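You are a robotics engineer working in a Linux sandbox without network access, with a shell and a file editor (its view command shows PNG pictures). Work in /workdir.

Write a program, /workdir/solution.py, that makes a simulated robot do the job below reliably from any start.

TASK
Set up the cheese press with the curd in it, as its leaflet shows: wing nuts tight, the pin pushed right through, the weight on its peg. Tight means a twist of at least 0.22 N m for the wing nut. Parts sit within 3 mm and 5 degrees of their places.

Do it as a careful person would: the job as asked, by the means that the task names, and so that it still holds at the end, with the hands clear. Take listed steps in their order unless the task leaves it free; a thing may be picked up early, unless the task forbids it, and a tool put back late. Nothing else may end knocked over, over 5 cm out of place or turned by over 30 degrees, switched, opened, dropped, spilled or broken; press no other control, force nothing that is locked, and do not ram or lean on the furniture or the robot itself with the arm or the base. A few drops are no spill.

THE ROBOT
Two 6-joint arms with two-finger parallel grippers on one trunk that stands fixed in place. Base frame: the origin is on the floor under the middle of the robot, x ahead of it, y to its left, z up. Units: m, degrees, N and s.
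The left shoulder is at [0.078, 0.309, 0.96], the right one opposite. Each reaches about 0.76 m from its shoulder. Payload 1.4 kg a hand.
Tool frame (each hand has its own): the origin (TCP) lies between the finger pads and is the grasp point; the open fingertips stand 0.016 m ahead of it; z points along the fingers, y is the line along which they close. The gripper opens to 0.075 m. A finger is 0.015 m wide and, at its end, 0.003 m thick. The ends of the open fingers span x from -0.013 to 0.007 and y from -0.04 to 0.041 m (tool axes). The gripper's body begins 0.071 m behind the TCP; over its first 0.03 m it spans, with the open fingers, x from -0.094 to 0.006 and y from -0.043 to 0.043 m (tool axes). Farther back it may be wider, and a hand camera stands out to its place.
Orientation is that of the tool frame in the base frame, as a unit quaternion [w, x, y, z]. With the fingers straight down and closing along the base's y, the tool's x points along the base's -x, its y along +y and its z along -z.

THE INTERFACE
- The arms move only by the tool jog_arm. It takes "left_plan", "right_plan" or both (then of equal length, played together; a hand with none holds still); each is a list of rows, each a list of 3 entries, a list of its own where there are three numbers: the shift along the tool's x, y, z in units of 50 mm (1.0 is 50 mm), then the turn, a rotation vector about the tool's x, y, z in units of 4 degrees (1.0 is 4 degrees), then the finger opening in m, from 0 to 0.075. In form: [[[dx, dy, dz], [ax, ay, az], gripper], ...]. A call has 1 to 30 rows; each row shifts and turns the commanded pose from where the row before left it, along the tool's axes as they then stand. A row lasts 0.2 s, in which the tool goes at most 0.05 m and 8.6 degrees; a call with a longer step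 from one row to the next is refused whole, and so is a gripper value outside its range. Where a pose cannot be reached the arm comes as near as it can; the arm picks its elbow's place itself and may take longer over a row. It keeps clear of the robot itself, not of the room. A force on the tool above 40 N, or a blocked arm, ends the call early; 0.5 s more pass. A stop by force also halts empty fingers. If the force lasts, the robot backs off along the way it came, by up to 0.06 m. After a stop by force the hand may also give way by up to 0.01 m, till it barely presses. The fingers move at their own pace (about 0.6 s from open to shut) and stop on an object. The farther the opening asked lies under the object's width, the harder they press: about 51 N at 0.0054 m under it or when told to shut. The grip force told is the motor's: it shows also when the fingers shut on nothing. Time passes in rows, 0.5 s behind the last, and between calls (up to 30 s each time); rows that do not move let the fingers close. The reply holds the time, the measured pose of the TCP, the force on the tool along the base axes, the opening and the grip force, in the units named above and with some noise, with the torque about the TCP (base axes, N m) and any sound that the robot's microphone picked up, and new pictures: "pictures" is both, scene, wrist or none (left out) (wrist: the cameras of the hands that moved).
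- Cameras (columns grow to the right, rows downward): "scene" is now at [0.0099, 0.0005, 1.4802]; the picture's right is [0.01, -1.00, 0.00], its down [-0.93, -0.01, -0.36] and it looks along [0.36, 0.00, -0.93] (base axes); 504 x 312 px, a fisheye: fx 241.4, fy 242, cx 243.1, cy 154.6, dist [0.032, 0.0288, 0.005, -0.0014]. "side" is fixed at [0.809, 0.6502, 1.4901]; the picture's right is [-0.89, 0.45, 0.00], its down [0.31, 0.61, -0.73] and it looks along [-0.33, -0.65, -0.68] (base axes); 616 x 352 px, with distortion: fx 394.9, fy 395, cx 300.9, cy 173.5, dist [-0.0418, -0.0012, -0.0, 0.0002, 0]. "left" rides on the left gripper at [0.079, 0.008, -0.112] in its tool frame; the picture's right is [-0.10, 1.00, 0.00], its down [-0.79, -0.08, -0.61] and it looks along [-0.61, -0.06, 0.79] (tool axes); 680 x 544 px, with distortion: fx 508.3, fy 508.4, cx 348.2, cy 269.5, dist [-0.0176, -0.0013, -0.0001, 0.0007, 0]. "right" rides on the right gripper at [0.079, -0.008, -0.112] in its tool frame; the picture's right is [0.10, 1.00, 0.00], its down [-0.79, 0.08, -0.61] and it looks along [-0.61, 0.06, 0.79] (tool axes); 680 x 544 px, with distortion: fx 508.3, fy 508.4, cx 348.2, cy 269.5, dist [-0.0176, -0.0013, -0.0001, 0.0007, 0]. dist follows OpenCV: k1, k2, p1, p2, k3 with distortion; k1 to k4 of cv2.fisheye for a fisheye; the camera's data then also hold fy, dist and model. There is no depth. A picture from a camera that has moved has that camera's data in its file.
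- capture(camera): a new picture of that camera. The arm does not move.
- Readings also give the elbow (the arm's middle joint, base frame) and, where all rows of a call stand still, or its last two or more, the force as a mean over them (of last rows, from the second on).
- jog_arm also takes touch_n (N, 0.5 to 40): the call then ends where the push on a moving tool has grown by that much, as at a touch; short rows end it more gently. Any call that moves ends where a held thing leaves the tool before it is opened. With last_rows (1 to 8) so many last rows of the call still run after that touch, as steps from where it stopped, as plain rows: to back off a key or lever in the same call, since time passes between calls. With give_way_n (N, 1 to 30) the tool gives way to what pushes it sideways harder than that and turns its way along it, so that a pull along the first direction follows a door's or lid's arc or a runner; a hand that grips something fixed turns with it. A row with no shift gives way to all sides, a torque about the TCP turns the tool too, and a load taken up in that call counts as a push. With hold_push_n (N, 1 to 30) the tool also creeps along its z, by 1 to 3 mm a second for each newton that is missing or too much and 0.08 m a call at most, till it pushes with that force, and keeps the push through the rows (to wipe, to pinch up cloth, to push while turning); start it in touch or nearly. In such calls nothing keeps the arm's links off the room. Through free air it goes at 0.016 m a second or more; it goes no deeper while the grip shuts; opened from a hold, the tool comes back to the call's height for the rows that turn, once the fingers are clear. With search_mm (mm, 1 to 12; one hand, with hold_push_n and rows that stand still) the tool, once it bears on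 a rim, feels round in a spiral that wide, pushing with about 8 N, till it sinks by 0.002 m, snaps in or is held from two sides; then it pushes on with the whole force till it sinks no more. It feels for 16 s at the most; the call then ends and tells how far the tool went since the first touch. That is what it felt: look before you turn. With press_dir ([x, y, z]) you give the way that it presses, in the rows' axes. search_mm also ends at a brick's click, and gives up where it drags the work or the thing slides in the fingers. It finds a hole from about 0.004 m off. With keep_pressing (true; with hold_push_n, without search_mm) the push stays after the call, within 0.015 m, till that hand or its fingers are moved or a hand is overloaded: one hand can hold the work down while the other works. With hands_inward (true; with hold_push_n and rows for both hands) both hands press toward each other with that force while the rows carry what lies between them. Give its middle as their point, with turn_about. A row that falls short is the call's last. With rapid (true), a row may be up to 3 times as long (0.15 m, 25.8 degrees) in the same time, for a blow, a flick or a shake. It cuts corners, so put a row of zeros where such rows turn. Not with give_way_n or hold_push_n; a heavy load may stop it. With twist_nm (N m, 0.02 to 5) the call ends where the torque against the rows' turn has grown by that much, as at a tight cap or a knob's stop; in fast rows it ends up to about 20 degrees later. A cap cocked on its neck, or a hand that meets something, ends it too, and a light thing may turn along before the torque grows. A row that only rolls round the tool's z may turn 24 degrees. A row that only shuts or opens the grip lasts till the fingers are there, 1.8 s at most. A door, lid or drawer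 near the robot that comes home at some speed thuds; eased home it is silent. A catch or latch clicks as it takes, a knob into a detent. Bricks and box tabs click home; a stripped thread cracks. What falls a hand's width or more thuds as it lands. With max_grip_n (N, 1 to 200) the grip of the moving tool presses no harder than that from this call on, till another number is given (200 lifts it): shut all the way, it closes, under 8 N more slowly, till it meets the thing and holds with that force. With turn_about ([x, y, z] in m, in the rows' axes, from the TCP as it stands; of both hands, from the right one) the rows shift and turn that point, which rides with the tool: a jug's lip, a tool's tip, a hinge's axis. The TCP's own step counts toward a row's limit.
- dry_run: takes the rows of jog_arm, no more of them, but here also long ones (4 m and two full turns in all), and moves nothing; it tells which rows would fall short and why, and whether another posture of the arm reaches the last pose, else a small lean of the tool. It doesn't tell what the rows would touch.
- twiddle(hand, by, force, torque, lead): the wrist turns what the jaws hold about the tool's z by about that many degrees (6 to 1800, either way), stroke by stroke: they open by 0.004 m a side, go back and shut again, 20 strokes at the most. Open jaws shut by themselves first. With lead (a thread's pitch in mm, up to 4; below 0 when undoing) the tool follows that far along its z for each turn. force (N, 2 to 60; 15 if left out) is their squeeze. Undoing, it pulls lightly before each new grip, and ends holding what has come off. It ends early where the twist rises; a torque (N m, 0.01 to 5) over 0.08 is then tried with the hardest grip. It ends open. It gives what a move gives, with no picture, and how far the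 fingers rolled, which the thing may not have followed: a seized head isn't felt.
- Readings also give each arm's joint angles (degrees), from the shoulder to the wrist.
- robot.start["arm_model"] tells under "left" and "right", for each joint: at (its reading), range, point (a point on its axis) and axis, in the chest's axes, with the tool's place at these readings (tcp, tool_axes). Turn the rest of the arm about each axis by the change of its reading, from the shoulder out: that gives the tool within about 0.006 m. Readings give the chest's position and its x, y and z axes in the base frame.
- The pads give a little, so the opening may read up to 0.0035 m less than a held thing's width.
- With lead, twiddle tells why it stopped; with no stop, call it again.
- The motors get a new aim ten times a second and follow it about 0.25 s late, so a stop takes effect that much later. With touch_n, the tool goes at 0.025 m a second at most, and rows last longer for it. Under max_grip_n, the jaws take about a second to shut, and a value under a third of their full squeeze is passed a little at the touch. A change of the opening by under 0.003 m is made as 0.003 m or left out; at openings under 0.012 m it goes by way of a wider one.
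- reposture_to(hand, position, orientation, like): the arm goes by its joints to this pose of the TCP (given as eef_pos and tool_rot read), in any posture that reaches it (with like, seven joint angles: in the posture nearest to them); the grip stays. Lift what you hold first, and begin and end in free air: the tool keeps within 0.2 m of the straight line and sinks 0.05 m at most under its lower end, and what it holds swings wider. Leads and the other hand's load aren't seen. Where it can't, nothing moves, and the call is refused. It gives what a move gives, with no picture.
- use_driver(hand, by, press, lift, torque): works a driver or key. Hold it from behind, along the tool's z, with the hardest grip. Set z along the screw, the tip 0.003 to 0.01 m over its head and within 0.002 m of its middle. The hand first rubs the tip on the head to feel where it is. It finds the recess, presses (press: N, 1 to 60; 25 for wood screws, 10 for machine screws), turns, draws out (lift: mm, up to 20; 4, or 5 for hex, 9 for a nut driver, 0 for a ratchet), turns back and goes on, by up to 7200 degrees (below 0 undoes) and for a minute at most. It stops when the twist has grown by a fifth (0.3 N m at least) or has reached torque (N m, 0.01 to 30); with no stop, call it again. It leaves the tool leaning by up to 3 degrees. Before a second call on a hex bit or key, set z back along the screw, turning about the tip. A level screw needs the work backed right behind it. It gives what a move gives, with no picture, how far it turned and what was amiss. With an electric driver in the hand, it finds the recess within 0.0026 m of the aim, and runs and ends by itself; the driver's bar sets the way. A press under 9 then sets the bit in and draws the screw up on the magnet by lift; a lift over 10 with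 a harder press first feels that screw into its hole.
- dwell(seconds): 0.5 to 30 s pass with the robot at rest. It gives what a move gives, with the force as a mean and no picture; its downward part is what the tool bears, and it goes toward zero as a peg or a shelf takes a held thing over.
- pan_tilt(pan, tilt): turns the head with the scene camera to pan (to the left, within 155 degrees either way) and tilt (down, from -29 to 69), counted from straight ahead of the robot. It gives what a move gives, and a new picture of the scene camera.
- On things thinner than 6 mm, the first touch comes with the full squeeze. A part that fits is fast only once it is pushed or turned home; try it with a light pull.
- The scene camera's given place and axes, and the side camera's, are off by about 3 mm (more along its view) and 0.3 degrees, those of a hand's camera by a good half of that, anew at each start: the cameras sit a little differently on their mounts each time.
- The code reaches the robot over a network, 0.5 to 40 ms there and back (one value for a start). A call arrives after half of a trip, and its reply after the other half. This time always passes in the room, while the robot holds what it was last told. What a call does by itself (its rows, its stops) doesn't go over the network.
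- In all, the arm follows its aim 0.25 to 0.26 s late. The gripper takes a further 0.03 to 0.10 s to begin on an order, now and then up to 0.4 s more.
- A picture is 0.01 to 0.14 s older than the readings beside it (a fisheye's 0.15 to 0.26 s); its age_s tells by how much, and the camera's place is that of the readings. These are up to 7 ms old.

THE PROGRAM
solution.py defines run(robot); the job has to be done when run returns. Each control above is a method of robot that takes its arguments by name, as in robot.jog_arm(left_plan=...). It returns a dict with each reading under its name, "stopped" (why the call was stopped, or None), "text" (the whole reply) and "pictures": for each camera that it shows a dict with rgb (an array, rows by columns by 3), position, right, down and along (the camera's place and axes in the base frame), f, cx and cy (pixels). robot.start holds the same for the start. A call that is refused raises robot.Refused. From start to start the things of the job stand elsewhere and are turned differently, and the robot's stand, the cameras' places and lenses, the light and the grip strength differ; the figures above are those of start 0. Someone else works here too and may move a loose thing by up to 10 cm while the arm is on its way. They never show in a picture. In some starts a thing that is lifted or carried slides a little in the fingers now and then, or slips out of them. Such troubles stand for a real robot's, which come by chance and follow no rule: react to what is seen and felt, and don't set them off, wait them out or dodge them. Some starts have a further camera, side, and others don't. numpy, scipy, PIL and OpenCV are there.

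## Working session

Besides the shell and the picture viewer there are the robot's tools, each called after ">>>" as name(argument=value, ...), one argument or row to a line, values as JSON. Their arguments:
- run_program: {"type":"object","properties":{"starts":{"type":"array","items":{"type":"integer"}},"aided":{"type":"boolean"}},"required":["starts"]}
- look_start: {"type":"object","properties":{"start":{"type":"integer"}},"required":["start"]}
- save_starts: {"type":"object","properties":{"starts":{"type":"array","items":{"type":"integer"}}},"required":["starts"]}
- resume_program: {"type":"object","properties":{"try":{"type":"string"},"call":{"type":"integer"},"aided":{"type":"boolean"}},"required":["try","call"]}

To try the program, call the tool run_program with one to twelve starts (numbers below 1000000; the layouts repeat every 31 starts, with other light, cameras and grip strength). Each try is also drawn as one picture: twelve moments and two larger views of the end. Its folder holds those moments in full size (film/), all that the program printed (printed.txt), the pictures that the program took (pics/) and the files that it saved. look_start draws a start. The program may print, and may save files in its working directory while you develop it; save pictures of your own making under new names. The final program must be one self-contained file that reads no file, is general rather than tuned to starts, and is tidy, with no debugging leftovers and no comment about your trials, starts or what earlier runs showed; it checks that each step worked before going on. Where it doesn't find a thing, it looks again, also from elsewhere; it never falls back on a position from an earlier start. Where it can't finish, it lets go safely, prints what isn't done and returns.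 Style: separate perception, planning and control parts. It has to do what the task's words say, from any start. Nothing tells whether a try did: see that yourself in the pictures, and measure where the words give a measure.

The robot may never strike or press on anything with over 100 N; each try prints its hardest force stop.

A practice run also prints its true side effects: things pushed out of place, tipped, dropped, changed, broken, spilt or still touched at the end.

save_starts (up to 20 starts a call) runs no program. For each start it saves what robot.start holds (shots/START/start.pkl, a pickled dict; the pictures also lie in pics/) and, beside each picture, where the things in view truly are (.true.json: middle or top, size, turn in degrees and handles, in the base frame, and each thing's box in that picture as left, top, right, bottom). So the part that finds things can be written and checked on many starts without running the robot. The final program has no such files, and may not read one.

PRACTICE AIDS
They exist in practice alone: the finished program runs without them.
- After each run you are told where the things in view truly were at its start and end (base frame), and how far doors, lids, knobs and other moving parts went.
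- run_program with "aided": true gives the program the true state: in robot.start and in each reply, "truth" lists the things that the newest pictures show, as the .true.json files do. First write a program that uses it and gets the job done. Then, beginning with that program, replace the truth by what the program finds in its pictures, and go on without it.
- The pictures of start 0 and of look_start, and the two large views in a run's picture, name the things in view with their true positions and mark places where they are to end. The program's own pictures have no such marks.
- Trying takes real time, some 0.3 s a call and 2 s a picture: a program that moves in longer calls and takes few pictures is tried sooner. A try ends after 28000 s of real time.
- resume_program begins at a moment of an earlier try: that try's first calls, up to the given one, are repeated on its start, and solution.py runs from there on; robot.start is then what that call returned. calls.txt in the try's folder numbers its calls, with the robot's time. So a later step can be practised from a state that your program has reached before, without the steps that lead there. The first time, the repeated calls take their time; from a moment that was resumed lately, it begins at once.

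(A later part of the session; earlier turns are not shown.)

```bash
cd /workdir; cat src/70_rig*; cat src/90_job*
```

```text
# ======================================================================================
# Control
# ======================================================================================

class Friction:
    """By how much each joint's command has to pass its aim: a droop, and a lead the way it is heading."""

    def __init__(self):
        self.value = np.array([[0, -0.2, -0.2, 0, 0, 0], [0.43, 1.1, 1.05, 0.8, 0.82, 0.88]]).T * DEG
        self.doubt = np.tile(np.diag([0.3, 0.2]) ** 2, (6, 1, 1))

    def wander(self, share):
        self.doubt += min(share, 1) * np.diag([0.2, 0.07]) ** 2

    def learn(self, heading, lag, noise):
        """Takes in what the joints lag behind after a move, or after a hum without heading; noise is in degrees."""
        self.wander(0.08)
        rows = np.c_[np.abs(heading) if heading.any() else np.ones(6), heading]
        spread = (self.doubt @ rows[..., None])[..., 0]
        gain = spread / (np.sum(spread * rows, axis=1) + noise ** 2)[:, None]
        self.value += gain * np.clip(lag, -1.5 * DEG, 1.5 * DEG)[:, None]
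        self.doubt -= gain[:, :, None] * spread[:, None]

    def droop(self):
        return self.value[:, 0]

    def lead(self):
        return self.value[:, 1].clip(0.15 * DEG, 2.2 * DEG)


class Stroke:
    """The last stretch to a pose of the tool.

    Friction lets a joint that hardly moves stop anywhere. So the hand turns a little while its foci
    go straight along the way: then every joint keeps moving, and the stroke ends alike each time.
    """

    LEAST = np.array([0.6, 1.4, 1.4, 1.1, 1.1, 1.1]) * DEG
    TURNS = grid(*[np.linspace(-4, 4, 13) * DEG] * 3)

    def __init__(self, chain, tool, way, foci, length):
        self.way, self.focus, self.length, self.turn = way, foci.mean(axis=0), length, self.TURNS
        last, first, farthest = (chain.solve(self.before(tool, length * count)) for count in range(3))
        aside = norm(np.cross(np.cross(self.TURNS[:, None], spin(tool, foci - self.focus)), way)).max(axis=1)
        moves = np.minimum(np.abs(last - first), np.sign(last - first) * (first - farthest))
        costs = (np.sum(np.clip(1 - moves / self.LEAST, 0, 1.3) ** 2, axis=1) + (aside / 0.003) ** 2
                 + (norm(self.TURNS) / (14 * DEG)) ** 2 + 9 * (chain.spare(farthest) < 2 * DEG))
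        self.turn = self.TURNS[np.argmin(np.nan_to_num(costs, nan=np.inf))]

    def before(self, tool, distance):
        """The tool's pose that far before the end."""
        return shift(-self.way * distance) @ turn(-self.turn * distance / self.length, carry(tool, self.focus)) @ tool


class Arm:
    """Turns wanted joint angles into rows.

    Friction keeps each joint behind its command, so the command leads by that much. A hum shakes the
    joints free of it, which lets a part find its own way along a fit.
    """

    STIFFNESS = np.array([80, 80, 80, 10, 10, 10.0])
    HUM = np.array([2.7, 2.4, -2.2, -2.7, 2.8, 2.7])

    def __init__(self, start, hand):
        self.hand, self.limb, self.friction = hand, Limb(start, hand), Friction()
        self.chain, self.reckoned = self.limb.chain, self.limb.reckoned
        self.heading, self.play = np.zeros(6), np.zeros(6)
        self.opening, self.burden, self.posture = WIDE_OPEN, 0, None
        self.note(start)
        self.rest_command()

    def note(self, reading):
        read = self.reckoned.solve(read_tool(reading, self.hand))
        told = np.array(reading[self.hand + "_joint angles"])[Chain.JOINTS] * DEG
        read = read if np.abs(read - told).max() < DEG else told
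        last, self.gap = self.posture, reading[self.hand + "_finger_gap"]
        self.posture = Posture(self.limb, read, self.play, self.gap)
        if last:
            error, moved = self.posture.error, effort(last.read, read)
            error.centre = last.error.centre * np.exp(-(moved / 0.8) ** 2)
            error.value = error.centre + (last.error.value - last.error.centre) * np.exp(-moved / 1.5)
            self.friction.wander(moved)

    def rest_command(self):
        """After a stop the robot's command is where the arm stands."""
        self.command = self.posture.read.copy()
        self.command_pose = self.reckoned.tool(self.command)

    def joints(self):
        return self.posture.joints()

    def tool(self):
        return self.posture.pose()

    def reaching(self, tools):
        joints = self.chain.solve(tools)
        if np.min(self.chain.spare(joints)) < -2 * DEG:
            raise Trouble(f"the {self.hand} arm does not reach")
        return joints

    def as_far_as(self, tools, spare):
        """Postures for a run of poses, up to the first that leaves the joints less than this to spare."""
        path = self.chain.solve(tools)
        return path[np.logical_and.accumulate(self.chain.spare(path) > spare)]

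    def line(self, first, last, step):
        """Postures a step apart on the hand's straight way from one pose to another."""
        length = max(norm((last - first)[:3, 3]), 0.1 * norm(rotation_vector(last @ inverse(first))))
        return self.reaching(between(first, last, np.linspace(0, 1, int(length / step) + 2)[1:]))

    def exerting(self, joints, force, at, torque=(0, 0, 0)):
        """The extra lead with which the arm exerts a force at a point, and a torque."""
        return self.chain.screws(joints).T @ np.r_[force, np.cross(at, force) + torque] / self.STIFFNESS

    def command_for(self, joints, heading):
        """The command that brings the joints to these true angles, each heading this way or standing."""
        self.heading, self.play = heading, np.where(heading, heading, self.play)
        self.aim = joints - self.limb.bend(joints - self.joints() + self.posture.read, self.play) - self.posture.error.value
        return (self.aim + self.friction.droop() + self.friction.lead() * heading
                + self.exerting(joints, Z * self.burden, self.chain.tool(joints)[:3, 3]))

    def rows_to(self, command, least=1):
        """Rows from the present command to a new one."""
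        command, count = command.clip(*(self.chain.limits + [0.01, -0.01]).T), least
        while True:
            poses = self.reckoned.tool(np.linspace(self.command, command, count + 1))
            poses[0] = self.command_pose
            steps = inverse(poses[:-1]) @ poses[1:]
            shifts, turns = steps[:, :3, 3], rotation_vector(steps)
            size = max(norm(shifts).max() / 0.048, norm(turns).max() / (8.3 * DEG))
            if size <= 1:
                break
            count = max(count + 1, int(count * size))
        self.command, self.command_pose = command, poses[-1]
        return [[(s / 0.05).tolist(), (t / (4 * DEG)).tolist(), self.opening] for s, t in zip(shifts, turns)]

    def glide_rows(self, path, extras=None):
        """Rows through true joint angles; extras are added to the lead."""
        rows, reached = [], self.joints()
        for joints, extra in zip(path, np.zeros(len(path)) if extras is None else extras):
            moving = np.abs(joints - reached) > 0.08 * DEG
            rows += self.rows_to(self.command_for(joints, np.sign(joints - reached) * moving) + extra)
            reached = np.where(moving, joints, reached)
        return rows + self.still(1)

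    def stroke_rows(self, first, last):
        """Rows that bring the joints to rest at one posture and then, all together, to another."""
        heading = np.sign(last - first)
        rows = self.glide_rows([first]) + self.rows_to(self.command_for(first, heading))
        return rows + self.rows_to(self.command_for(last, heading), 3) + self.still(2)

    def centres(self, tools):
        """The commands about which the arm hums to be at these poses."""
        self.play = np.zeros(6)
        return np.array([self.command_for(joints, np.zeros(6)) for joints in self.reaching(tools)])

    def hum_rows(self, centres, size, to_come=0):
        """Rows that shake about each command in turn; that fades unless there are more beats to come."""
        beats = to_come + np.arange(len(centres))[::-1]
        shakes = np.outer(np.minimum(size, 0.45 + 0.11 * beats) * (-1) ** beats, self.HUM * self.friction.lead())
        return [row for command in (*(centres + shakes), centres[-1]) for row in self.rows_to(command)]

    def wriggle_rows(self, tool, centre, force):
        """Rows that keep up a force at a point while the hand twists to and fro about the force's line."""
        angles = 15 * DEG * np.tile([0.5, 1, 0.5, 0, -0.5, -1, -0.5, 0], 3)
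        path = self.reaching(turn(unit(force) * angles[:, None], centre) @ tool)
        return self.glide_rows(path, [self.exerting(joints, force, centre) for joints in path])

    def scrub_rows(self, joints, heading, focus, way, push, sideways):
        """Rows that keep pushing along the way while a sideways force of these sizes goes round."""
        across = unit(np.cross(way, Z if abs(way[2]) < 0.7 else X))
        forces = push * way + sideways[:, None] * (rotation(way * np.arange(len(sideways))[:, None] * 60 * DEG) @ across)
        command = self.command_for(joints, heading * [0, 1, 1, 0, 0, 0])
        return [row for force in forces for row in self.rows_to(command + self.exerting(joints, force, focus))]

    def learn(self, noise):
        """To be called after a move through free air."""
        self.friction.learn(self.heading, self.aim - self.posture.read, noise)

    def still(self, count):
        return [[[0, 0, 0], [0, 0, 0], self.opening]] * count


class Rig:
    """The robot's calls, with the latest readings kept in the arms."""

    def __init__(self, robot):
        self.robot, self.reading = robot, robot.start
        self.arms = {hand: Arm(robot.start, hand) for hand in HANDS}
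        self.lenses = {hand: Lens(robot.start["pictures"][hand]) for hand in HANDS}

    def postures(self):
        return {hand: arm.posture for hand, arm in self.arms.items()}

    def note(self, reading):
        self.reading = reading
        for arm in self.arms.values():
            arm.note(reading)

    def send(self, plans, may_stop=False, **options):
        """Plays the rows of one arm, or of both together; tells why the robot ended them early, if it did."""
        count = max(map(len, plans.values()))
        plans = {arm: rows + arm.still(count - len(rows)) for arm, rows in plans.items()}
        for first in range(0, count, 30):
            call = {arm.hand + "_plan": rows[first:first + 30] for arm, rows in plans.items()}
            try:
                self.note(self.robot.jog_arm(**call, pictures="none", **options))
                reason = self.reading["stopped"] or "out of reach" in self.reading["text"] and "out of reach"
            except self.robot.Refused as refusal:
                reason = str(refusal)
            if reason:
                for arm in plans:
                    arm.rest_command()
                    self.anchor(arm)
                if not may_stop:
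                    raise Trouble(f"a move was stopped: {reason}")
                return reason
        return ""

    def anchor(self, arm):
        """Rows only tell steps. This gives the robot the pose itself from which the next ones are meant to start."""
        x, y, z, w = Rotation.from_matrix(arm.command_pose[:3, :3]).as_quat()
        with contextlib.suppress(self.robot.Refused):
            self.note(self.robot.reposture_to(hand=arm.hand, position=arm.command_pose[:3, 3].tolist(),
                                              orientation=[w, x, y, z], like=np.insert(arm.command / DEG, 2, 0).tolist()))

    def ease(self, arm, first, last, step=0.003, size=1.0):
        """A straight move that gives way to a light touch."""
        shares = np.r_[np.linspace(0, 1, len(arm.line(first, last, step)) + 1)[1:], np.ones(7)]
        centres = arm.centres(between(first, last, shares))
        for beats in np.array_split(np.arange(len(shares)), 1 + (len(shares) - 1) // 28):
            self.send({arm: arm.hum_rows(centres[beats], size, len(shares) - 1 - beats[-1])})

    def settle(self, arm, tool):
        """A short and exact move through free air."""
        for _ in range(3):
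            self.ease(arm, arm.tool(), tool, 0.003, 1.2)
            arm.learn(0.15)
            if norm((arm.tool() - tool)[:3, 3]) < MM:
                break

    def travel(self, arm, stops):
        """A long move through free air, which slows down at its end."""
        last = stops[-2] if len(stops) > 1 else arm.joints()
        ease = min(0.5, 0.04 / (effort(last, stops[-1]) + 1e-9))
        self.send({arm: arm.glide_rows([*stops[:-1], stops[-1] + (last - stops[-1]) * ease, stops[-1]])})
        if np.abs(arm.friction.droop() + arm.aim - arm.posture.read)[:3].max() > 1.2 * DEG:
            self.anchor(arm)
            arm.friction.wander(1)
        arm.learn(0.5)

    def glide(self, arm, tool, step=0.008):
        """A straight move of the hand."""
        self.send({arm: arm.glide_rows(arm.line(arm.tool(), tool, step)) + arm.still(1)})

    def haul(self, arm, first, last, force, step=0.008):
        """A straight move that keeps up a force."""
        path = arm.line(first, last, step)
        extras = [arm.exerting(joints, force, arm.chain.tool(joints)[:3, 3]) for joints in path]
        self.send({arm: arm.glide_rows(path, extras) + arm.still(1)}, may_stop=True)

    def advance(self, arm, vector, step=0.005):
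        """Shifts the hand by a vector, or as much of it as the arm reaches."""
        tools = shift(np.linspace(0, vector, int(norm(vector) / step) + 2)[1:]) @ arm.tool()
        self.send({arm: arm.glide_rows(arm.as_far_as(tools, -2 * DEG)) + arm.still(1)})

    def stroke(self, arm, stroke, tool, short=0):
        """Makes the stroke to a pose, or rehearses it in free air, ending this far short of the pose."""
        run_up = np.array([stroke.before(tool, short + distance) for distance in np.linspace(0, stroke.length, 6)])
        last = arm.reaching(run_up[0])
        self.send({arm: arm.stroke_rows(arm.as_far_as(run_up, -2 * DEG)[-1], last)})
        if short:
            arm.learn(0.1)

    def scrub(self, arm, tool, focus, way, push):
        """Rubs a part round on the rim that it has met, so that it slips into the fit."""
        self.send({arm: arm.scrub_rows(arm.reaching(tool), arm.heading, carry(tool, focus), way, push,
                                      np.linspace(0.9, 1.3, 12))})

    def rub(self, arm, tool, vector):
        """Rests the fingertips lightly on a thing, and pulls more and more till they have shifted by the vector."""
        def bear(joints, heading, pull):
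            extra = arm.exerting(joints, pull * unit(vector) - 1.7 * Z, carry(tool, Z * FINGERTIP))
            self.send({arm: arm.rows_to(arm.command_for(joints, heading) + extra, 2) + arm.still(1)})
            return carry(arm.tool(), Z * FINGERTIP) @ unit(vector)

        first = bear(arm.reaching(tool), arm.heading, 0)
        aim = arm.reaching(shift(vector) @ arm.tool())
        towards = np.clip((aim - arm.joints()) / (0.1 * DEG), -1, 1)
        for newtons in np.arange(0.2, 2.6, 0.15):
            if bear(aim, towards, newtons) - first > norm(vector) + 0.8 * MM:
                break
        self.relax(arm)

    def wind(self, arm, axis, angle, step, twist):
        """Turns the hand clockwise about an axis, following a thread; True if it meets this twist on the way."""
        centre, way = axis[:3, 3], -axis[:3, 2]
        turns = way * np.linspace(0, angle, int(angle / step) + 2)[1:, None]
        path = arm.as_far_as(shift(turns * PITCH * MM / (2 * np.pi)) @ turn(turns, centre) @ arm.tool(), 2 * DEG)
        rows = arm.glide_rows(path, [arm.exerting(joints, way, centre) for joints in path])
        return "torque" in self.send({arm: rows}, may_stop=True, twist_nm=twist)

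    def grip(self, arm, opening, force=None):
        arm.opening = opening
        self.send({arm: arm.still(3)}, **({"max_grip_n": force} if force else {}))

    def relax(self, arm):
        """Stops pressing on what the hand touches."""
        self.send({arm: arm.rows_to(arm.command_for(arm.joints(), np.zeros(6)))})

    def look(self, hand):
        picture = self.robot.capture(camera=hand)["pictures"][hand]
        return View(picture, self.arms[hand].limb.camera, self.postures())

    def look_from_head(self, pan, tilt):
        self.note(self.robot.pan_tilt(pan=pan, tilt=tilt))
        self.note(self.robot.dwell(seconds=0.5))
        picture = self.robot.capture(camera="scene")["pictures"]["scene"]
        return View(picture, Frame(read_camera(picture), spread_of(4, 0.35)), self.postures())


# ======================================================================================
# The job
# ======================================================================================

class Job:
    """The leaflet's steps, each checked and tried again if it goes wrong."""

    TRIES = 5
    HEAD_TURNS = ((0, 62), (8, 55), (-8, 68))

    def __init__(self, robot):
        self.hands, self.seats = Hands(robot), seats()
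        self.rig, self.scene = self.hands.rig, self.hands.scene
        self.done = self.mishaps = 0

    def steps(self):
        """Pairs of a step's name and of what does it."""
        means = {"curd": ("laying in", self.lay_in), "nut": ("tightening", self.tighten),
                 "pin": ("pushing through", self.push_through), "weight": ("hanging", self.hang)}
        steps = [("finding the parts", self.survey), ("clearing the base", self.clear_base),
                 ("bringing the base within reach", self.bring_base)]
        for seat in self.seats:
            doing, step = means.get(seat.kind, ("fitting", self.install))
            steps.append((f"{doing} the {seat.kind}", functools.partial(step, seat)))
        return steps + [("taking the hands clear", self.hands.park)]

    def attempt(self, name, step):
        for _ in range(self.TRIES):
            try:
                step()
                return True
            except (Trouble, ValueError) as trouble:
                print(f"While {name}: {trouble}.")
                self.mishaps += 1
                self.recover()
        return False

    def recover(self):
        """Empties and parks the hands, and finds the press again."""
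        for _ in range(3):
            try:
                self.hands.disengage()
                if self.done:
                    self.find_base()
                for hand, arm in self.hands.arms.items():
                    if self.scene.held(hand):
                        self.hands.unload(arm)
                return self.hands.park()
            except (Trouble, ValueError) as trouble:
                print(f"While clearing up: {trouble}.")

    # ---- Finding things ----

    def survey(self):
        hands, scene = self.hands, self.scene
        scene.unseen_height = 0.16
        hands.park()
        head_view = self.rig.look_from_head(*self.HEAD_TURNS[self.mishaps % 3])
        scene.learn_table(head_view)
        scene.learn_things(head_view, hands.look_round(8))
        if not scene.all("base"):
            raise Trouble("the base is not to be seen")
        scene.unseen_height = 0
        for thing in scene.things:
            thing.recentre()

    def review(self):
        """Looks over the whole table again, for what has been missed, moved or dropped."""
        self.hands.park()
        self.scene.unseen_height = 0.12
        try:
            views = self.hands.look_round(7)
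        finally:
            self.scene.unseen_height = 0
        self.scene.review(views)

    def find(self, kind, place):
        """The loose part of a kind that lies nearest to a place, seen from close by."""
        for _ in range(3):
            for thing in sorted(set(self.scene.all(kind)) & set(self.scene.loose()), key=lambda t: norm(t.middle() - place)):
                if self.hands.inspect(thing, 0.04) or self.hands.inspect(thing, 0.14):
                    return thing
                self.scene.things.remove(thing)
            self.review()
        raise Trouble(f"the {kind} is not to be seen")

    def find_base(self):
        base, = self.scene.all("base")
        if not any(self.hands.inspect(base, radius) for radius in (0.06, 0.15, 0.15)):
            raise Trouble("the base is not to be seen")

    # ---- The steps ----

    def clear_base(self):
        """Puts aside what lies on the base."""
        for kind, place in [(thing.kind, thing.middle()) for thing in self.scene.on_base()]:
            thing = self.find(kind, place)
            mover = Mover(self.scene, self.hands.parked(), thing)
            stage = mover.staging()
            take, = mover.takes(thing.pose()[None], stage)
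            if take.hand and thing in self.scene.on_base():
                if not self.hands.pick(thing, take):
                    raise Trouble(f"the {kind} has been moved")
                self.hands.put_down(self.hands.arms[take.hand], stage)

    def bring_base(self):
        base, = self.scene.all("base")
        drag = Drag(self.scene, base)
        for _ in range(12):
            for rod, way, after in drag.plan(self.scene.loose()):
                take = drag.grasp(self.hands.parked(), rod, way, after)
                if take.hand:
                    break
            else:
                return
            self.hands.drag(base, take, way, after)
            self.hands.park()
            self.find_base()

    def fetch(self, seat):
        """Takes a part in a way in which it reaches its seat; tells the arm that holds it."""
        hands, scene = self.hands, self.scene
        host = scene.all(seat.host)[0]
        place = carry(host.pose(), seat.pose[:3, 3])
        for _ in range(6):
            thing = self.find(seat.kind, place)
            take, goal = Mover(scene, hands.parked(), thing).plan(goal_of(seat, host.pose()))
            raking = Raking(scene, hands.parked(), thing)
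            if raking.better_than(take):
                hands.rake(thing, *raking.best())
            elif not take.hand:
                raise Trouble(f"no hand can take the {seat.kind}")
            elif hands.pick(thing, take):
                if goal.exact:
                    return hands.arms[take.hand]
                hands.put_down(hands.arms[take.hand], goal)
            place = thing.middle()
        raise Trouble(f"the {seat.kind} cannot be brought to its place")

    def install(self, seat):
        """Brings a part into its seat, unless an earlier try has left it there."""
        hands, (base,) = self.hands, self.scene.all("base")
        base.assume(levelled(base.pose()), STANDING)
        if seat.tried and hands.examine(seat):
            return
        arm = self.fetch(seat)
        hands.present(arm, seat)
        (hands.insert_pin if seat.kind == "pin" else hands.insert)(arm)
        hands.leave(arm)

    def lay_in(self, seat):
        """The curd may hop aside as it lands, and is then nudged to the middle of the mould."""
        self.install(seat)
        seat.thing.assume(seat.pose, spread_of([3, 3, 0.1], 0.1), seat.thing.parent)
        hands, take = self.hands, self.take_round(seat.thing, [CURD_TOUCH])
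        hands.park(hands.arms[other_than(take.hand)])
        for allowed in np.linspace(2, 2.8, 6) * MM:
            ways = hands.peer(hands.arms[take.hand], seat.thing)
            if norm(ways).max() < allowed:
                return
            hands.nudge(seat.thing, take, ways.mean(axis=0))

    def tighten(self, seat):
        """Screws a nut down, and tries the other one again, under which the bridge may have settled."""
        self.install(seat)
        for rod in [other for other in reversed(self.seats) if other.kind == "nut" and other.thing]:
            turning = Turning(self.scene, self.hands.parked(), rod)
            if not any(self.hands.screw(rod.thing, *turning.take(rod.thing)) for _ in range(100)):
                raise Trouble("a nut does not get tight")

    def checks(self, seat):
        """Fits a part, and then yields it each time that it has been looked at again."""
        if not seat.tried:
            self.install(seat)
        for _ in range(5):
            self.install(seat)
            yield seat.thing
        raise Trouble(f"the {seat.kind} does not get right to its place")

    def take_round(self, part, pinches):
        for take in takes_round(self.scene, self.hands.parked(), part, pinches):
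            self.scene.failed_takes.append(part.pose() @ take.take)
            return take
        raise Trouble(f"no hand gets round the {part.kind}")

    def push_through(self, seat):
        for pin in self.checks(seat):
            if seat.lift() < THROUGH:
                return
            if seat.lift() < IN_SPAN:
                self.hands.squeeze_pin(seat, self.take_round(pin.parent, [squeezing(seat.lift())]))
                continue
            take, = Mover(self.scene, self.hands.parked(), pin).takes(pin.pose()[None], goal_of(seat, pin.parent.pose()))
            if take.hand:
                self.hands.resume_pin(seat, take)

    def hang(self, seat):
        """The lever has play in its fork, so it is swung to the middle by its weight."""
        for weight in self.checks(seat):
            base = self.scene.all("base")[0].pose()
            aside = carry(inverse(base), weight.middle())[1]
            if abs(aside) < 0.0025:
                return
            self.hands.swing_lever(weight, self.take_round(weight, PINCHES["weight"]), -aside * base[:3, 1])


def run(robot):
    job = Job(robot)
    steps = job.steps()
    while job.done < len(steps) and job.attempt(*steps[job.done]):
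        job.done += 1
    if job.done < len(steps):
        print("Not done: " + ", ".join(name for name, _ in steps[job.done:]) + ".")
    else:
        print("The press is set up.")
```

```bash
cd /workdir; sed -n 1,330p src/52_moves.py; cat dev/x_fork.py; cat dev/x_run.py
```

```text
class Pinch:
    """A way to take a part, in millimetres: where, along which line the fingers close, how wide it
    is there, and how far the fingertips pass that place. The hand may come from any side of that
    line, up to a lean from the part's z, or only at one pitch. A skewed pinch comes turned about the
    part's length, and rolls the part more or less straight."""

    def __init__(self, point, closing, width, bite, cost=0, margin=9, skew=0, exact=True, lean=180, pitch=None):
        self.point, self.width, self.cost, self.exact = np.array(point) * MM, width * MM, cost, exact
        self.opening = min(WIDE_OPEN, (width + 2 * margin) * MM)
        self.closing = unit(closing)
        first = unit(np.cross(closing, X if abs(closing[2]) else Z))
        ways = rotation(self.closing * np.arange(0, 360, 15)[:, None] * DEG) @ first
        ways, self.skew = ways[angle_between(ways, -Z) < (lean + 1) * DEG], abs(skew)
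        axes = np.array([np.c_[np.cross(y, z), y, z] for y in both(self.closing) for z in ways])
        axes = axes[np.isclose(axes[:, 2, 0], -np.sin(pitch * DEG))] if pitch else axes
        self.holds = pose_of(axes, self.point + axes[..., 2] * (bite * MM - FINGERTIP))
        self.takes = turn(X * skew * DEG, self.point) @ self.holds

    @functools.cache
    def clear_of(self, shape):
        """Which of the takes bring the open hand round the part without touching it."""
        probes = hand_probes(self.opening)
        gaps = [shape.distance(carry(self.takes, probes - Z * back)).min(axis=1) for back in np.linspace(0, BACK, 4)]
        return np.flatnonzero(np.min(gaps, axis=0) > 2 * MM)


def skewed(point, closing, width, bite, cost=3, margin=9, skews=(-38, -20, 20, 38)):
    return [Pinch(point, closing, width, bite, cost + abs(skew) / 10, margin, skew, False) for skew in skews]


def peg_pinches(cost):
    return [Pinch((LEVER_PEG, 0, 31), rotation(Z * yaw * DEG) @ X, 8, bite, cost + abs(yaw) / 40 + extra, exact=False, lean=lean)
            for yaw in (0, -30, 30, -60, 60, 90) for bite, extra, lean in ((6, 0, 90), (3, 0.5, 30), (0.5, 1, 60), (-1.5, 2, 45))]


def edge_pinches(x):
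    """Skewed across a lever that lies on its side; the higher fingertip passes its edge by the overlap."""
    return [Pinch((x, 0, 11), Z, 22, overlap + 13 * np.sin((abs(skew) - 32.5) * DEG),
                  9 - overlap + abs(skew) / 10 + abs(x) / 40, 3.5 + abs(skew) / 14, skew, False)
            for skew in (-36, -24, -13, 13, 24, 36) for overlap in (5.5, 2.7)]


PINCHES = {
    "base": [Pinch((0, 0, z), Y, 8, 13, z / 12, 12) for z in (60, 80, 95, 110)],
    "dish": [Pinch((0, 48.7, 13), Y, 3, 6, margin=6), Pinch((0, 48.5, 15), Y, 3, 4, 1.5, 7),
             *skewed((0, 48.7, 14), Y, 3, 5, 3, 8, (-15, -25, -35))],
    "mould": [Pinch((0, 0, 38), Y, 67, 10), Pinch((31.7, 0, 44), X, 4, 8, 4)],
    "curd": [Pinch((0, 0, 32), Y, 54, 5, cost, lean=45, pitch=pitch) for pitch, cost in ((30, 0), (45, 3), (15, 5))]
    + [Pinch((0, 0, z), Y, 54, 8, cost, exact=False) for z, cost in ((28, 0), (20, 4))],
    "follower": [Pinch((0, 0, 21), Y, 28, 6), Pinch((0, 0, 7), Y, 58, 4, 4, 7, exact=False)],
    "pillar": [Pinch((0, 0, 72), Y, 26, 9), Pinch((0, 0, 55), Y, 26, 8, 1, 6), Pinch((0, 0, 82), Y, 26, 5, 2, 6)],
    "bridge": [Pinch((x, 0, 10), Y, 38, 6, abs(x + 5) / 30) for x in (-45, -5, 25, -70, 65)]
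    + [Pinch((PIVOT[0], 0, 48), Y, 31, 10, 1), Pinch((10, 0, 8), Z, 16, 8, 2, exact=False)]
    + [Pinch((PIVOT[0], y, 48), X, 22, 8, 2) for y in both(11.5)],
    "nut": [Pinch((0, 0, 7), rotation(Z * yaw * DEG) @ Y, 17, 4.5, abs(yaw) / 20) for yaw in (0, -25, 25)]
    + [Pinch((0, 0, 13), X, 37, 5, 4, exact=False), Pinch((0, 0, 5.5), Z, 11, 3.5, 3, 6, exact=False),
       *[Pinch((x, 0, 8), Y, 17, 3, 2.5 + abs(x), 5, exact=not x) for x in (0, 3)],
       Pinch((16, 0, 14), Y, 3.4, 3, 5, 6, exact=False)],
    "plunger": [Pinch((0, 0, 51), Y, 22, 6.5), Pinch((0, 0, 51), Y, 22, 4.5, 1.5, 5),
                Pinch((0, 0, 28), Y, 14, 4, 3, 6, exact=False)],
    "lever": [Pinch((x, 0, 13), Y, 14, 8, abs(x - 10) / 40) for x in (-30, 10, 50, 80)]
    + [Pinch((x, 0, 11), Z, 22, 4.5, 2 + abs(x) / 40, exact=False) for x in (0, -40, 40, -90, 75)]
    + [Pinch((x, 0, 13), Y, 14, 8, 4, exact=False) for x in (-70, -100)]
    + [Pinch((x, 0, 20), Y, 14, 4, 4 + abs(x) / 100, 6, exact=False) for x in (-100, -60, 0, 70)]
    + peg_pinches(4) + [Pinch((LEVER_PEG, 0, z), X, 8, 2, 6, 6, exact=False) for z in (37, 40)]
    + [pinch for x in (0, -80, 75) for pinch in skewed((x, 0, 14), Y, 14, 5, 3 + abs(x) / 40) + edge_pinches(x)],
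    "pin": [Pinch((0, 0, 12), Y, 16, 5.5), Pinch((0, 0, 12), X, 18.6, 5.5, 0.5), Pinch((0, 0, 12), X, 18.6, 4, 2, 5),
            Pinch((0, 0, -9.5), Z, 55, 3, 4, 7, exact=False)]
    + [Pinch((0, 0, z), X, 6, bite, 7 - bite, 7, exact=False) for z, bite in ((-14, 4), (-29, 4), (-32, 2))],
    "weight": [Pinch((0, 0, 16), Y, 44, 9), Pinch((0, 0, 16), Y, 44, 8, 1.5, 5)],
}
NUT_PINCHES = [Pinch((0, 0, 7), Y, 17, 4.5), Pinch((0, 0, 13), X, 37, 5, 1), Pinch((0, 0, 8.5), Y, 17, 3, 2),
               *[Pinch((0, 0, 7), rotation(Z * yaw * DEG) @ Y, 17, 4.5, 3) for yaw in both(25)]]
RAKE = Pinch((0, 0, 0), Y, 0, 0, margin=1)
CURD_TOUCH = Pinch((0, 0, 40), Y, 0, -6, margin=7, lean=30)
LEVELLING_PINCHES = peg_pinches(0) + [Pinch((x, 0, 13), Y, 14, 7, 1.5) for x in (55, 78)]
SQUEEZE = {"base": 20, "mould": 13, "curd": 4.8, "lever": 40, "pin": 18, "weight": 45}
BURDEN = {"weight": 3.2, "curd": 0.9, "dish": 1, "bridge": 1, "mould": 0.6, "lever": 0.5}
STAGE_RESTS = {"pillar": [-Z, X], "plunger": [X - 0.08 * Z]}
EARLY_STAGE_RESTS = {"lever": [-Z, Y, -Y], "nut": [-Z, Y]}
NUT_ON_RIM = shift(Z * 4 * MM) @ turn(X * 35 * DEG, -Y * 8.45 * MM)
BACK = 0.045
FIRM_TWIST = 0.27
LAST_TURN = PITCH * MM
PIN_PUSH = 2.6
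AT_LEVER, IN_LEVER, IN_SPAN, IN_CHEEK, THROUGH = np.array([29.5, 25, 20, 12.5, 1.5]) * MM
STANDING = spread_of([6, 6, 0.3], [0.25, 0.25, 4])
SEATED = spread_of([0.9, 0.9, 0.3], [0.15, 0.15, 0.35])
ON_THREAD = spread_of([0.3, 0.3, 1], [0.5, 0.5, 12])
IN_FORK = spread_of([2, 1, 0.15], [0.3, 0.05, 1])
PINNED = spread_of([0.3, 0.6, 0.3], [0.5, 0.8, 1.5])


class Seat:
    """Where a part belongs on another, in millimetres.

    The part comes from the way and is this deep in its fit when it sits; one stroke takes it in by its
    entry. A snug fit is felt for with a push, in newtons. The foci are what has to meet the fit, and the
    slack tells how little it matters if they are off. A drop is a height from which the part may be let go.
    Left to itself, the part makes the turn of its tipping, and may stick at any of the lifts. With a cant,
    it comes in rolled about its length, one edge first.
    """

    def __init__(self, kind, host, place, depth, entry=0.7, push=0, foci=((0, 0, 0),), way=Z, drops=(0,), slack=1,
                 spread=SEATED, tipping=np.eye(4), lifts=(0,), cant=0):
        self.kind, self.host, self.way, self.depth, self.entry = kind, host, way, depth * MM, entry * MM
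        self.push, self.slack, self.spread, self.tipping, self.cant = push, slack, spread, tipping, cant
        self.pose = pose_of(rotation(align(Z, way)), np.array(place) * MM)
        self.foci, self.drops = np.array(foci) * MM, np.array(drops) * MM
        self.turns = symmetries("dish" if kind in ROUND + ("nut", "pin") else kind)
        self.guesses = shift(np.outer(lifts, way) * MM) @ tipping @ self.pose
        if len(lifts) > 1:
            self.guesses = (self.guesses[:, None] @ self.turns[:24 // len(symmetries(kind))]).reshape(-1, 4, 4)
        self.thing, self.tried = None, False

    def lift(self):
        """How far the part in this seat still has to go."""
        return (self.thing.local() - self.pose)[:3, 3] @ self.way


def seats():
    """The leaflet's steps in their order."""
    bridge, nut, lever = BRIDGE_TOP - 16, BRIDGE_TOP + THREAD, np.subtract(PIVOT, LEVER_HOLE)
    return [Seat("dish", "base", (PRESS_AXIS, 0, DECK), 7, 7.5),
            Seat("mould", "dish", (0, 0, 4), 4, 4.5),
            Seat("curd", "mould", (0, 0, 3), 49, 27, drops=(22, 26, 30), spread=spread_of([2, 2, 0.5], 0.5)),
            Seat("follower", "mould", (0, 0, 43), 9, 9.5),
            *[Seat("pillar", "base", (x, 0, DECK), ROD_TOP - DECK, push=2.5) for x in RODS],
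            Seat("bridge", "base", (PRESS_AXIS, 0, bridge), ROD_TOP - bridge, push=2.5,
                 foci=grid(both(ROD_SPAN), [0], [0])),
            *[Seat("nut", "base", (x, 0, nut), ROD_TOP - nut, push=2.5, spread=ON_THREAD, lifts=-np.arange(THREAD + 1))
              for x in RODS],
            Seat("plunger", "bridge", (0, 0, -19), 35, push=2.5),
            Seat("lever", "bridge", (lever[0], 0, lever[1]), 22, 4, 1, foci=[(LEVER_HOLE[0], 0, 0)], slack=(1.5, 1, 1),
                 spread=IN_FORK, tipping=turn(Y * 2.75 * DEG, (0.009, 0, 0.039)), cant=9 * DEG),
            Seat("pin", "bridge", (PIVOT[0], -15.5, PIVOT[1]), 37, 7, foci=[(0, 0, -37)], way=-Y,
                 spread=spread_of([0.3, 1.5, 0.3], [0.5, 15, 0.5]), lifts=np.arange(0, 34, 1.5)),
            Seat("weight", "lever", (LEVER_PEG, 0, 22), 16, push=1.5)]


def seat_of(kind):
    return next(seat for seat in seats() if seat.kind == kind)


def tool_costs(space, stations, gap):
    """How awkward each run of tool poses is; infinite where it is out of reach or blocked.

    The first two poses of a run are checked for room, with the fingers this far apart. The hand's body sways
    more than the fingertips do, and needs more of it.
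    """
    costs = np.full(stations.shape[:-3], np.inf)
    index = np.nonzero(stations[..., 0, 2, 2] < 0.15)
    joints = space.chain.solve(stations[index])
    spare = space.chain.spare(joints).min(axis=1)
    radius = norm((stations[index][:, 0, :3, 3] - space.chain.foot)[:, :2])
    keep = (spare > 3 * DEG) & (radius > 0.2) & (np.abs(joints[:, 0, 0]) < 85 * DEG)
    index, joints, spare = tuple(i[keep] for i in index), joints[keep], spare[keep]
    probes = hand_probes(gap)
    shares = np.interp(probes[:, 2], [-0.06, -0.01], [0.4, 1])
    room = space.room(joints[:, 0], probes, shares)
    room[room > GRAZE] = np.minimum(room[room > GRAZE], space.room(joints[room > GRAZE, 1], probes, shares))
    tilt = angle_between(stations[index][:, 0, :3, 2], -Z)
    costs[index] = (np.interp(spare / DEG, [3, 10, 25], [4, 1, 0]) + (tilt / (50 * DEG)) ** 2
                    + np.interp(joints[..., 2].min(axis=1) / DEG, [27, 40, 52], [4, 2, 0])
                    + ((joints[:, 0, 4] - 90 * DEG) / (45 * DEG)) ** 2 + (joints[:, 0, 5] / (140 * DEG)) ** 2
                    + np.interp(room, [GRAZE, 0.003, 0.007, 0.015], [20, 5, 2, 0], left=np.inf))
    return costs


def pick_costs(space, poses, takes, opening):
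    """A table by take and by pose of the part; a take like one that has failed costs more."""
    tools = poses @ takes[:, None]
    costs = tool_costs(space, np.stack([tools, tools @ shift(-Z * BACK), shift(Z * BACK) @ tools], axis=2), opening)
    for failed in space.scene.failed_takes:
        costs += 3 * (norm((tools - failed)[..., :3, 3]) < 0.015) * (norm(norm((tools - failed)[..., :3, :3])) < 0.5)
    return costs


def place_costs(space, goals, holds, width, stroke):
    """A table by hold and by goal; the part comes in over the stroke."""
    tools = goals @ holds[:, None]
    stations = np.stack([tools, shift(stroke) @ tools, tools @ shift(-Z * 0.035)], axis=2)
    return tool_costs(space, stations, min(WIDE_OPEN, width + 0.01))


class Goal:
    """The poses in which a part may be put down, what each costs, and the stroke that leads there."""

    def __init__(self, poses, stroke, costs=0, exact=False):
        self.poses, self.stroke, self.costs, self.exact = poses, stroke, costs, exact

    def table(self, space, holds, width):
        return place_costs(space, self.poses, holds, width, self.stroke) + self.costs


def takes_round(scene, postures, part, pinches, hands=HANDS):
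    """The takes with which a hand gets round a part of the press, the best first."""
    takes, turns = [], symmetries(part.kind)
    for hand, pinch in itertools.product(hands, pinches):
        tools = pinch.takes[pinch.clear_of(part.shape)]
        costs = pick_costs(Space(scene, hand, postures, [part], scene.press()), part.pose() @ turns, tools, pinch.opening)
        takes += [Take(pinch.cost + costs[row, column], hand, pinch, tools[row], turns[column])
                  for row, column in np.argwhere(costs < np.inf)]
    return sorted(takes, key=lambda take: take.cost)


def squeezing(lift):
    """The pinch with one finger on the pin's head and one behind the fork, clear of where the tip comes out."""
    width = 49 + lift / MM
    return Pinch((PIVOT[0], 15.5 - width / 2, PIVOT[1]), Y, width, -4.5, margin=7, skew=4, lean=60)


class Levelling:
    """The takes with which a hand can hold the lever while the other one pushes the pin."""

    def __init__(self, scene, postures, hand):
        lever, = scene.all("lever")
        self.chain, self.pusher = (scene.limbs[side].chain for side in (hand, other_than(hand)))
        self.takes = takes_round(scene, postures, lever, LEVELLING_PINCHES, [hand])
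        self.joints = self.chain.solve(lever.pose() @ np.reshape([take.take for take in self.takes], (-1, 4, 4)))

    def table(self, pushing):
        """Costs by posture of the arm that pushes and by take."""
        apart = self.pusher.apart(pushing, self.chain, self.joints)
        return [take.cost for take in self.takes] + np.interp(apart, [0.035, 0.045, 0.08], [100, 4, 0])

    def best(self, pushing):
        if not self.takes:
            raise Trouble("no hand can hold the lever")
        return self.takes[np.argmin(self.table(pushing[None])[0])]


class PinGoal(Goal):
    """There has to be room to twist the pin, and for the other hand to hold the lever."""

    def __init__(self, *args, **options):
        super().__init__(*args, **options)
        self.levellings = {}

    def table(self, space, holds, width):
        costs, helper = super().table(space, holds, width), other_than(space.limb.hand)
        costs = np.max([np.roll(costs, turns, axis=1) for turns in (-1, 0, 1)], axis=0)
        if helper not in self.levellings:
            self.levellings[helper] = Levelling(space.scene, space.postures, helper)
        rows, columns = np.nonzero(costs < np.inf)
        pushing = space.chain.solve(shift(self.stroke / 2) @ self.poses[columns] @ holds[rows])
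        costs[rows, columns] += self.levellings[helper].table(pushing).min(axis=1, initial=100) / 2
        return costs


def goal_of(seat, host_pose):
    way = spin(host_pose, seat.way)
    poses = shift(way * seat.drops[:, None])[:, None] @ host_pose @ seat.pose @ seat.turns
    return (PinGoal if seat.kind == "pin" else Goal)(poses.reshape(-1, 4, 4), way * (seat.depth + 0.015 - seat.drops[0]),
                                                     np.repeat(seat.drops / 0.008, len(seat.turns)), exact=True)


class Docking:
    """A held part on its way into its seat; its lift is how far it still has to go."""

    def __init__(self, space, thing, host, seat, width):
        self.thing, self.host, self.seat, self.trim = thing, host, seat, np.zeros(3)
        goal = goal_of(seat, host.pose())
        costs = goal.table(space, inverse(thing.local())[None], width)[0]
        if thing is seat.thing:
            costs += 100 * norm(rotation_vector(goal.poses @ inverse(thing.pose(space.postures))))
        if costs.min() == np.inf:
            raise Trouble(f"the {thing.kind} does not reach its place as it is held")
        drop, turned = divmod(np.argmin(costs), len(seat.turns))
        self.home, self.drop, self.eyes = seat.pose @ seat.turns[turned], seat.drops[drop], [thing.parent]
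        upright = shift(self.way() * seat.depth) @ host.pose() @ self.home
        canted = upright @ turn(np.outer(both(seat.cant), X)) @ inverse(thing.local())
        self.cant = both(seat.cant)[np.argmax(space.chain.spare(space.chain.solve(canted)))]

    def way(self):
        """The direction out of the seat."""
        return spin(self.host.pose(), self.seat.way)

    def pose(self, lift):
        roll = self.cant * np.clip(2 * lift / self.seat.depth - 0.6, 0, 1)
        return self.host.pose() @ shift(self.seat.way * lift) @ self.home @ turn(X * roll)

    def low_side(self):
        """The direction to the lower edge of a canted part."""
        return -np.sign(self.cant) * self.host.pose()[:3, 1]

    def tool(self, lift):
        return self.pose(lift) @ inverse(self.thing.local())

    def offsets(self, postures):
        """How far each focus is from its place: along the way, and to the side."""
        pose = inverse(self.host.pose()) @ self.thing.pose(postures)
        offsets = carry(pose, self.seat.foci) - carry(self.home, self.seat.foci)
        lifts = offsets @ self.seat.way
        return lifts, offsets - np.outer(lifts, self.seat.way)

    def errors(self, postures):
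        """The part's lift, how far it is off to the side, and its tilt."""
        lifts, aside = self.offsets(postures)
        tilt = angle_between(self.thing.pose(postures)[:3, 2], self.pose(0)[:3, 2])
        return lifts.mean(), norm(aside / self.seat.slack).max(), tilt

    def leeway(self, lift, least):
        """How far off to the side the part may be seen; deep in a snug fit it is in line even so."""
        snug = self.seat.push and self.seat.kind != "lever"
        return max(least, min(self.seat.depth - lift, 0.007)) if snug else least

    def missed(self, postures, rng):
        """The part has not gone in: the next stroke is aimed against the miss, and a little elsewhere."""
        miss = self.offsets(postures)[1].mean(axis=0).clip(-2 * MM, 2 * MM)
        self.trim = self.trim / 2 + spin(self.host.pose(), np.cross(self.seat.way, rng.normal(0, 0.3 * MM, 3)) - miss / 3)

    def settle(self, postures):
        """The part is let go: it stays about where it is held, but straight and, unless it is the pin, down on its seat."""
        lifts, aside = self.offsets(postures)
        off = self.seat.way * lifts.mean() if self.seat.kind == "pin" else np.clip(aside.mean(axis=0) / 2, -MM, MM)
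        self.thing.assume(self.seat.tipping @ shift(off) @ self.home, self.seat.spread, self.host,
                          self.seat.foci.mean(axis=0))

    def sights(self, others):
        """Places just off the part and off the others, where they are about to meet; of a bare rod also its foot."""
        def skin(bodies):
            return np.vstack([carry(pose, shape.skin[:, 0] + 0.003 * shape.skin[:, 1]) for shape, pose in bodies])

        part, press = [(self.thing.shape, self.pose(self.seat.depth))], [(t.shape, t.pose()) for t in others]
        found, foci = [], carry(self.pose(self.seat.depth), self.seat.foci)
        for points, facing in ((skin(part), press), (skin(press), part)):
            gaps = np.min([shape.distance(carry(inverse(pose), points)) for shape, pose in facing], axis=0)
def run(robot):
    job, label, extra = begin(robot); st = job.steps(); steps = st[:3] + st[7:10]; Job.TRIES = 2; h, sc = job.hands, job.scene
    while job.done < len(steps) and job.attempt(*steps[job.done]):
        job.done += 1
    seat = next(s for s in job.seats if s.kind == 'lever')
    if label != 'held':
        arm = job.fetch(seat); checkpoint('held')
    arm = h.arms[sc.all('lever')[0].parent]
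    h.present(arm, seat); d = h.docking; out = []
    for k in range(8):
        if k == 4: d.cant = -d.cant
        h.enter(arm); a = h.measure(); lift, aside = h.sink(arm)
        out.append('%.0f/%.0f' % (a[0] / MM, lift / MM)); say('TRY', k, d.cant / DEG, out[-1])
        h.rig.ease(arm, d.tool(lift), d.tool(0.034)); h.measure()
    say('END', *out)
UNTIL = 99
def run(robot):
    job, label, extra = begin(robot); steps = job.steps()[:UNTIL]; Job.TRIES = 3
    while job.done < len(steps) and job.attempt(*steps[job.done]):
        job.done += 1; checkpoint(f'{job.done}{steps[job.done - 1][0].split()[-1]}')
    say('END', job.done, 'of', len(steps), 'mishaps', job.mishaps)
```

```bash
cd /workdir; cat lg; grep -n "TRY\|END\|!!" runs/069_start112/log.txt | head -20; tail -60 runs/069_start112/log.txt | cut -c1-220
```

```text
#!/bin/bash
# lg RUN FROM TO [grep -vE pattern]
f=$(ls -d /workdir/runs/$1*| tail -1); f=$( [ -f $f/log.txt ] && echo $f/log.txt || echo $f/printed.txt )
awk -v a=$2 -v b=$3 '$1>=a && $1<=b' $f | grep -vE "${4:-stroke|stops so far}" | tr -s ' ' | sed -E 's/\[ /[/g; s/ \]/]/g' | cut -c1-${W:-150}
205:602 TRY 0 9.0 19/19
216:619 TRY 1 9.0 15/15
228:638 TRY 2 9.0 17/17
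238:654 TRY 3 9.0 19/19
248:672 TRY 4 -9.0 15/15
258:690 TRY 5 -9.0 15/14
268:709 TRY 6 -9.0 15/15
278:728 TRY 7 -9.0 14/14
280:737 END 19/19 15/15 17/17 19/19 15/15 15/14 15/15 14/14
630   v102 lever fit 0.72/0.77 lift 29.0/22 aside [0.7 1.  0. ] tilt 8.2 inhand [ 1.6 -0.9  4. ][-0.1  0.1 -0.1] base [-3.8  3.7  1.2]
633     stroke 11 miss [-0.1  0.1 -0.6]
633   v103 lever fit 0.76/0.77 lift 28.3/22 aside [-0.   0.1  0. ] tilt 8.6 inhand [ 1.6 -0.9  4. ][-0.   0.1 -0.1] base [-3.8  3.8  1.2]
636     stroke 0 miss [-0.1  0.4  2.5]
638     haul miss [-1.5  1.2 -1.9] tip [405.8  45.1 925.3]
638   v104 lever fit 0.77/0.74 lift 17.4/22 aside [-0.  -4.6  0. ] tilt 8.7 inhand [ 1.5 -0.8  4.3][ 0.1 -0.3 -0.2] base [-3.9  4.1  1.3]
638   v105 lever fit 0.75/0.75 lift 17.2/22 aside [-0.  -4.5  0. ] tilt 8.7 inhand [ 1.5 -0.8  4.4][ 0.1 -0.3 -0.2] base [-4.   4.1  1.3]
638 TRY 2 9.0 17/17
644   v106 lever fit 0.74/0.75 lift 32.4/22 aside [ 1.8 -5.1  0. ] tilt 8.9 inhand [ 1.7 -0.9  4. ][ 0.1 -0.2 -0.1] base [-3.4  4.   1.3]
646     stroke 15 miss [-1.4 -0.1 -1.1]
646   v107 lever fit 0.73/0.79 lift 32.2/22 aside [ 0.2 -0.2  0. ] tilt 8.6 inhand [ 1.7 -0.9  3.9][ 0.1 -0.2 -0.2] base [-3.7  3.7  1.3]
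649     stroke 11 miss [ 1.   0.2 -0. ]
649   v108 lever fit 0.75/0.76 lift 29.2/22 aside [-0.6  0.1  0. ] tilt 8.6 inhand [ 1.6 -0.9  4. ][ 0.1 -0.2 -0.2] base [-3.6  3.8  1.3]
652     stroke 0 miss [0.4 0.1 2. ]
654     haul miss [-2.3  1.8 -1. ] tip [405.1  45.8 926. ]
654   v109 lever fit 0.77/0.76 lift 18.6/22 aside [-0.1 -4.7  0. ] tilt 8.0 inhand [ 1.5 -0.9  4.3][ 0.1 -0.6 -0.2] base [-4.1  4.3  1.4]
654   v110 lever fit 0.76/0.75 lift 18.6/22 aside [-0.1 -4.7  0. ] tilt 8.0 inhand [ 1.5 -0.9  4.2][ 0.  -0.6 -0.1] base [-4.1  4.2  1.3]
654 TRY 3 9.0 19/19
660   v111 lever fit 0.73/0.79 lift 34.3/22 aside [-0.7 -4.5  0. ] tilt 8.9 inhand [ 1.6 -0.9  4.1][ 0.1 -0.6 -0.1] base [-3.2  4.2  1.3]
664     stroke 15 miss [ 1.5  0.2 -1.9]
664   v112 lever fit 0.78/0.78 lift 30.9/22 aside [-4.5  4.2  0. ] tilt 9.8 inhand [ 1.5 -0.9  4.3][-0.1 -0.6  0. ] base [-6.1  2.4  1. ]
666     stroke 11 miss [ 0.6 -0.8  0.6]
666   v113 lever fit 0.79/0.78 lift 30.2/22 aside [ 1.3 -0.4  0. ] tilt 9.6 inhand [ 1.7 -0.9  3.6][-0.3 -0.5  0.1] base [-5.2  2.6  1.1]
669     stroke 0 miss [-0.9  0.5  2.8]
672     haul miss [ 1.3 -1.1 -1.8] tip [416.5  35.3 925. ]
672   v114 lever fit 0.76/0.79 lift 15.3/22 aside [0.2 4.3 0. ] tilt 7.9 inhand [ 1.7 -0.9  3.6][-0.3 -0.6 -0. ] base [-4.9  2.8  1.2]
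672   v115 lever fit 0.77/0.78 lift 15.0/22 aside [0.2 4.2 0. ] tilt 7.8 inhand [ 1.7 -0.9  3.6][-0.3 -0.7 -0.1] base [-4.9  2.6  1.1]
672 TRY 4 -9.0 15/15
680   v116 lever fit 0.75/0.79 lift 35.8/22 aside [-0.1  1.4  0. ] tilt 9.1 inhand [ 1.7 -0.9  3.8][-0.2 -0.8 -0.1] base [-5.4  3.   1.1]
682     stroke 15 miss [-0.7  1.1  0.4]
682   v117 lever fit 0.73/0.80 lift 33.2/22 aside [-1.2 -1.2  0. ] tilt 9.7 inhand [ 1.5 -0.9  4.1][-0.2 -0.8 -0.1] base [-5.7  2.7  1.1]
685     stroke 11 miss [ 0.  -0.7  0.2]
685   v118 lever fit 0.75/0.79 lift 29.6/22 aside [ 1.3 -0.   0. ] tilt 9.3 inhand [ 1.7 -0.9  3.8][-0.2 -0.7 -0.1] base [-5.   3.1  1.1]
688     stroke 0 miss [0.2 0.3 2.3]
690     haul miss [ 1.4 -1.5 -1.8] tip [416.1  35.4 925.2]
690   v119 lever fit 0.73/0.79 lift 15.5/22 aside [0.1 4.3 0. ] tilt 8.1 inhand [ 1.7 -0.9  3.7][-0.2 -1.1 -0.2] base [-5.   3.   1.2]
690   v120 lever fit 0.78/0.79 lift 14.0/22 aside [0.1 3.9 0. ] tilt 8.2 inhand [ 1.7 -0.9  3.8][-0.2 -1.1 -0.2] base [-5.1  2.4  1.1]
690 TRY 5 -9.0 15/14
698   v121 lever fit 0.78/0.80 lift 32.7/22 aside [-0.5  0.6  0. ] tilt 9.0 inhand [ 1.6 -0.9  4.1][-0.3 -1.2 -0.2] base [-5.4  3.1  1. ]
701     stroke 15 miss [-1.1  1.   0.5]
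701   v122 lever fit 0.75/0.79 lift 33.3/22 aside [-0.8 -0.7  0. ] tilt 9.6 inhand [ 1.5 -0.9  4.2][-0.3 -1.2 -0.2] base [-5.7  2.8  1. ]
704     stroke 11 miss [ 0.4 -0.5 -0.2]
704   v123 lever fit 0.76/0.79 lift 29.3/22 aside [0.7 0.4 0. ] tilt 9.1 inhand [ 1.6 -0.9  3.9][-0.3 -1.2 -0.2] base [-5.3  2.9  1.2]
707     stroke 0 miss [ 0.2 -0.7  2.4]
709     haul miss [ 1.8 -0.9 -2.2] tip [416.3  35.6 924.8]
709   v124 lever fit 0.75/0.79 lift 15.2/22 aside [-0.2  4.4  0. ] tilt 8.1 inhand [ 1.7 -0.9  3.6][-0.2 -1.3 -0.2] base [-5.   3.1  1.1]
709   v125 lever fit 0.77/0.80 lift 15.0/22 aside [-0.3  4.7  0. ] tilt 8.2 inhand [ 1.7 -0.9  3.7][-0.2 -1.3 -0.2] base [-5.   3.1  1.2]
709 TRY 6 -9.0 15/15
717   v126 lever fit 0.75/0.80 lift 33.9/22 aside [-1.7  2.6  0. ] tilt 9.1 inhand [ 1.6 -0.9  4.2][-0.3 -1.4 -0.2] base [-5.8  2.9  1.1]
720     stroke 15 miss [ 0.2 -0.5  0.7]
720   v127 lever fit 0.78/0.79 lift 33.9/22 aside [0.1 0.6 0. ] tilt 9.7 inhand [ 1.6 -0.9  4.2][-0.3 -1.4 -0.2] base [-5.7  2.8  1.1]
723     stroke 11 miss [ 0.2 -0.  -1.1]
723   v128 lever fit 0.73/0.78 lift 28.3/22 aside [ 0.3 -0.6  0. ] tilt 9.2 inhand [ 1.6 -0.8  4.1][-0.2 -1.3 -0.2] base [-5.3  3.1  1.1]
726     stroke 0 miss [-0.3  0.6  2.5]
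728     haul miss [ 0.6 -1.7 -2.4] tip [414.6  35.1 924.8]
728   v129 lever fit 0.73/0.81 lift 13.7/22 aside [0.7 4.4 0. ] tilt 8.4 inhand [ 1.6 -0.9  3.9][-0.2 -1.6 -0.3] base [-5.5  2.7  1.2]
728   v130 lever fit 0.72/0.80 lift 13.6/22 aside [0.6 4.5 0. ] tilt 8.4 inhand [ 1.6 -0.9  3.9][-0.2 -1.6 -0.3] base [-5.6  2.7  1.2]
728 TRY 7 -9.0 14/14
737   v131 lever fit 0.79/0.80 lift 36.6/22 aside [-2.9  0.3  0. ] tilt 9.2 inhand [ 1.5 -0.8  4.2][-0.3 -1.6 -0.1] base [-5.5  2.5  1.1]
737 END 19/19 15/15 17/17 19/19 15/15 15/14 15/15 14/14
```

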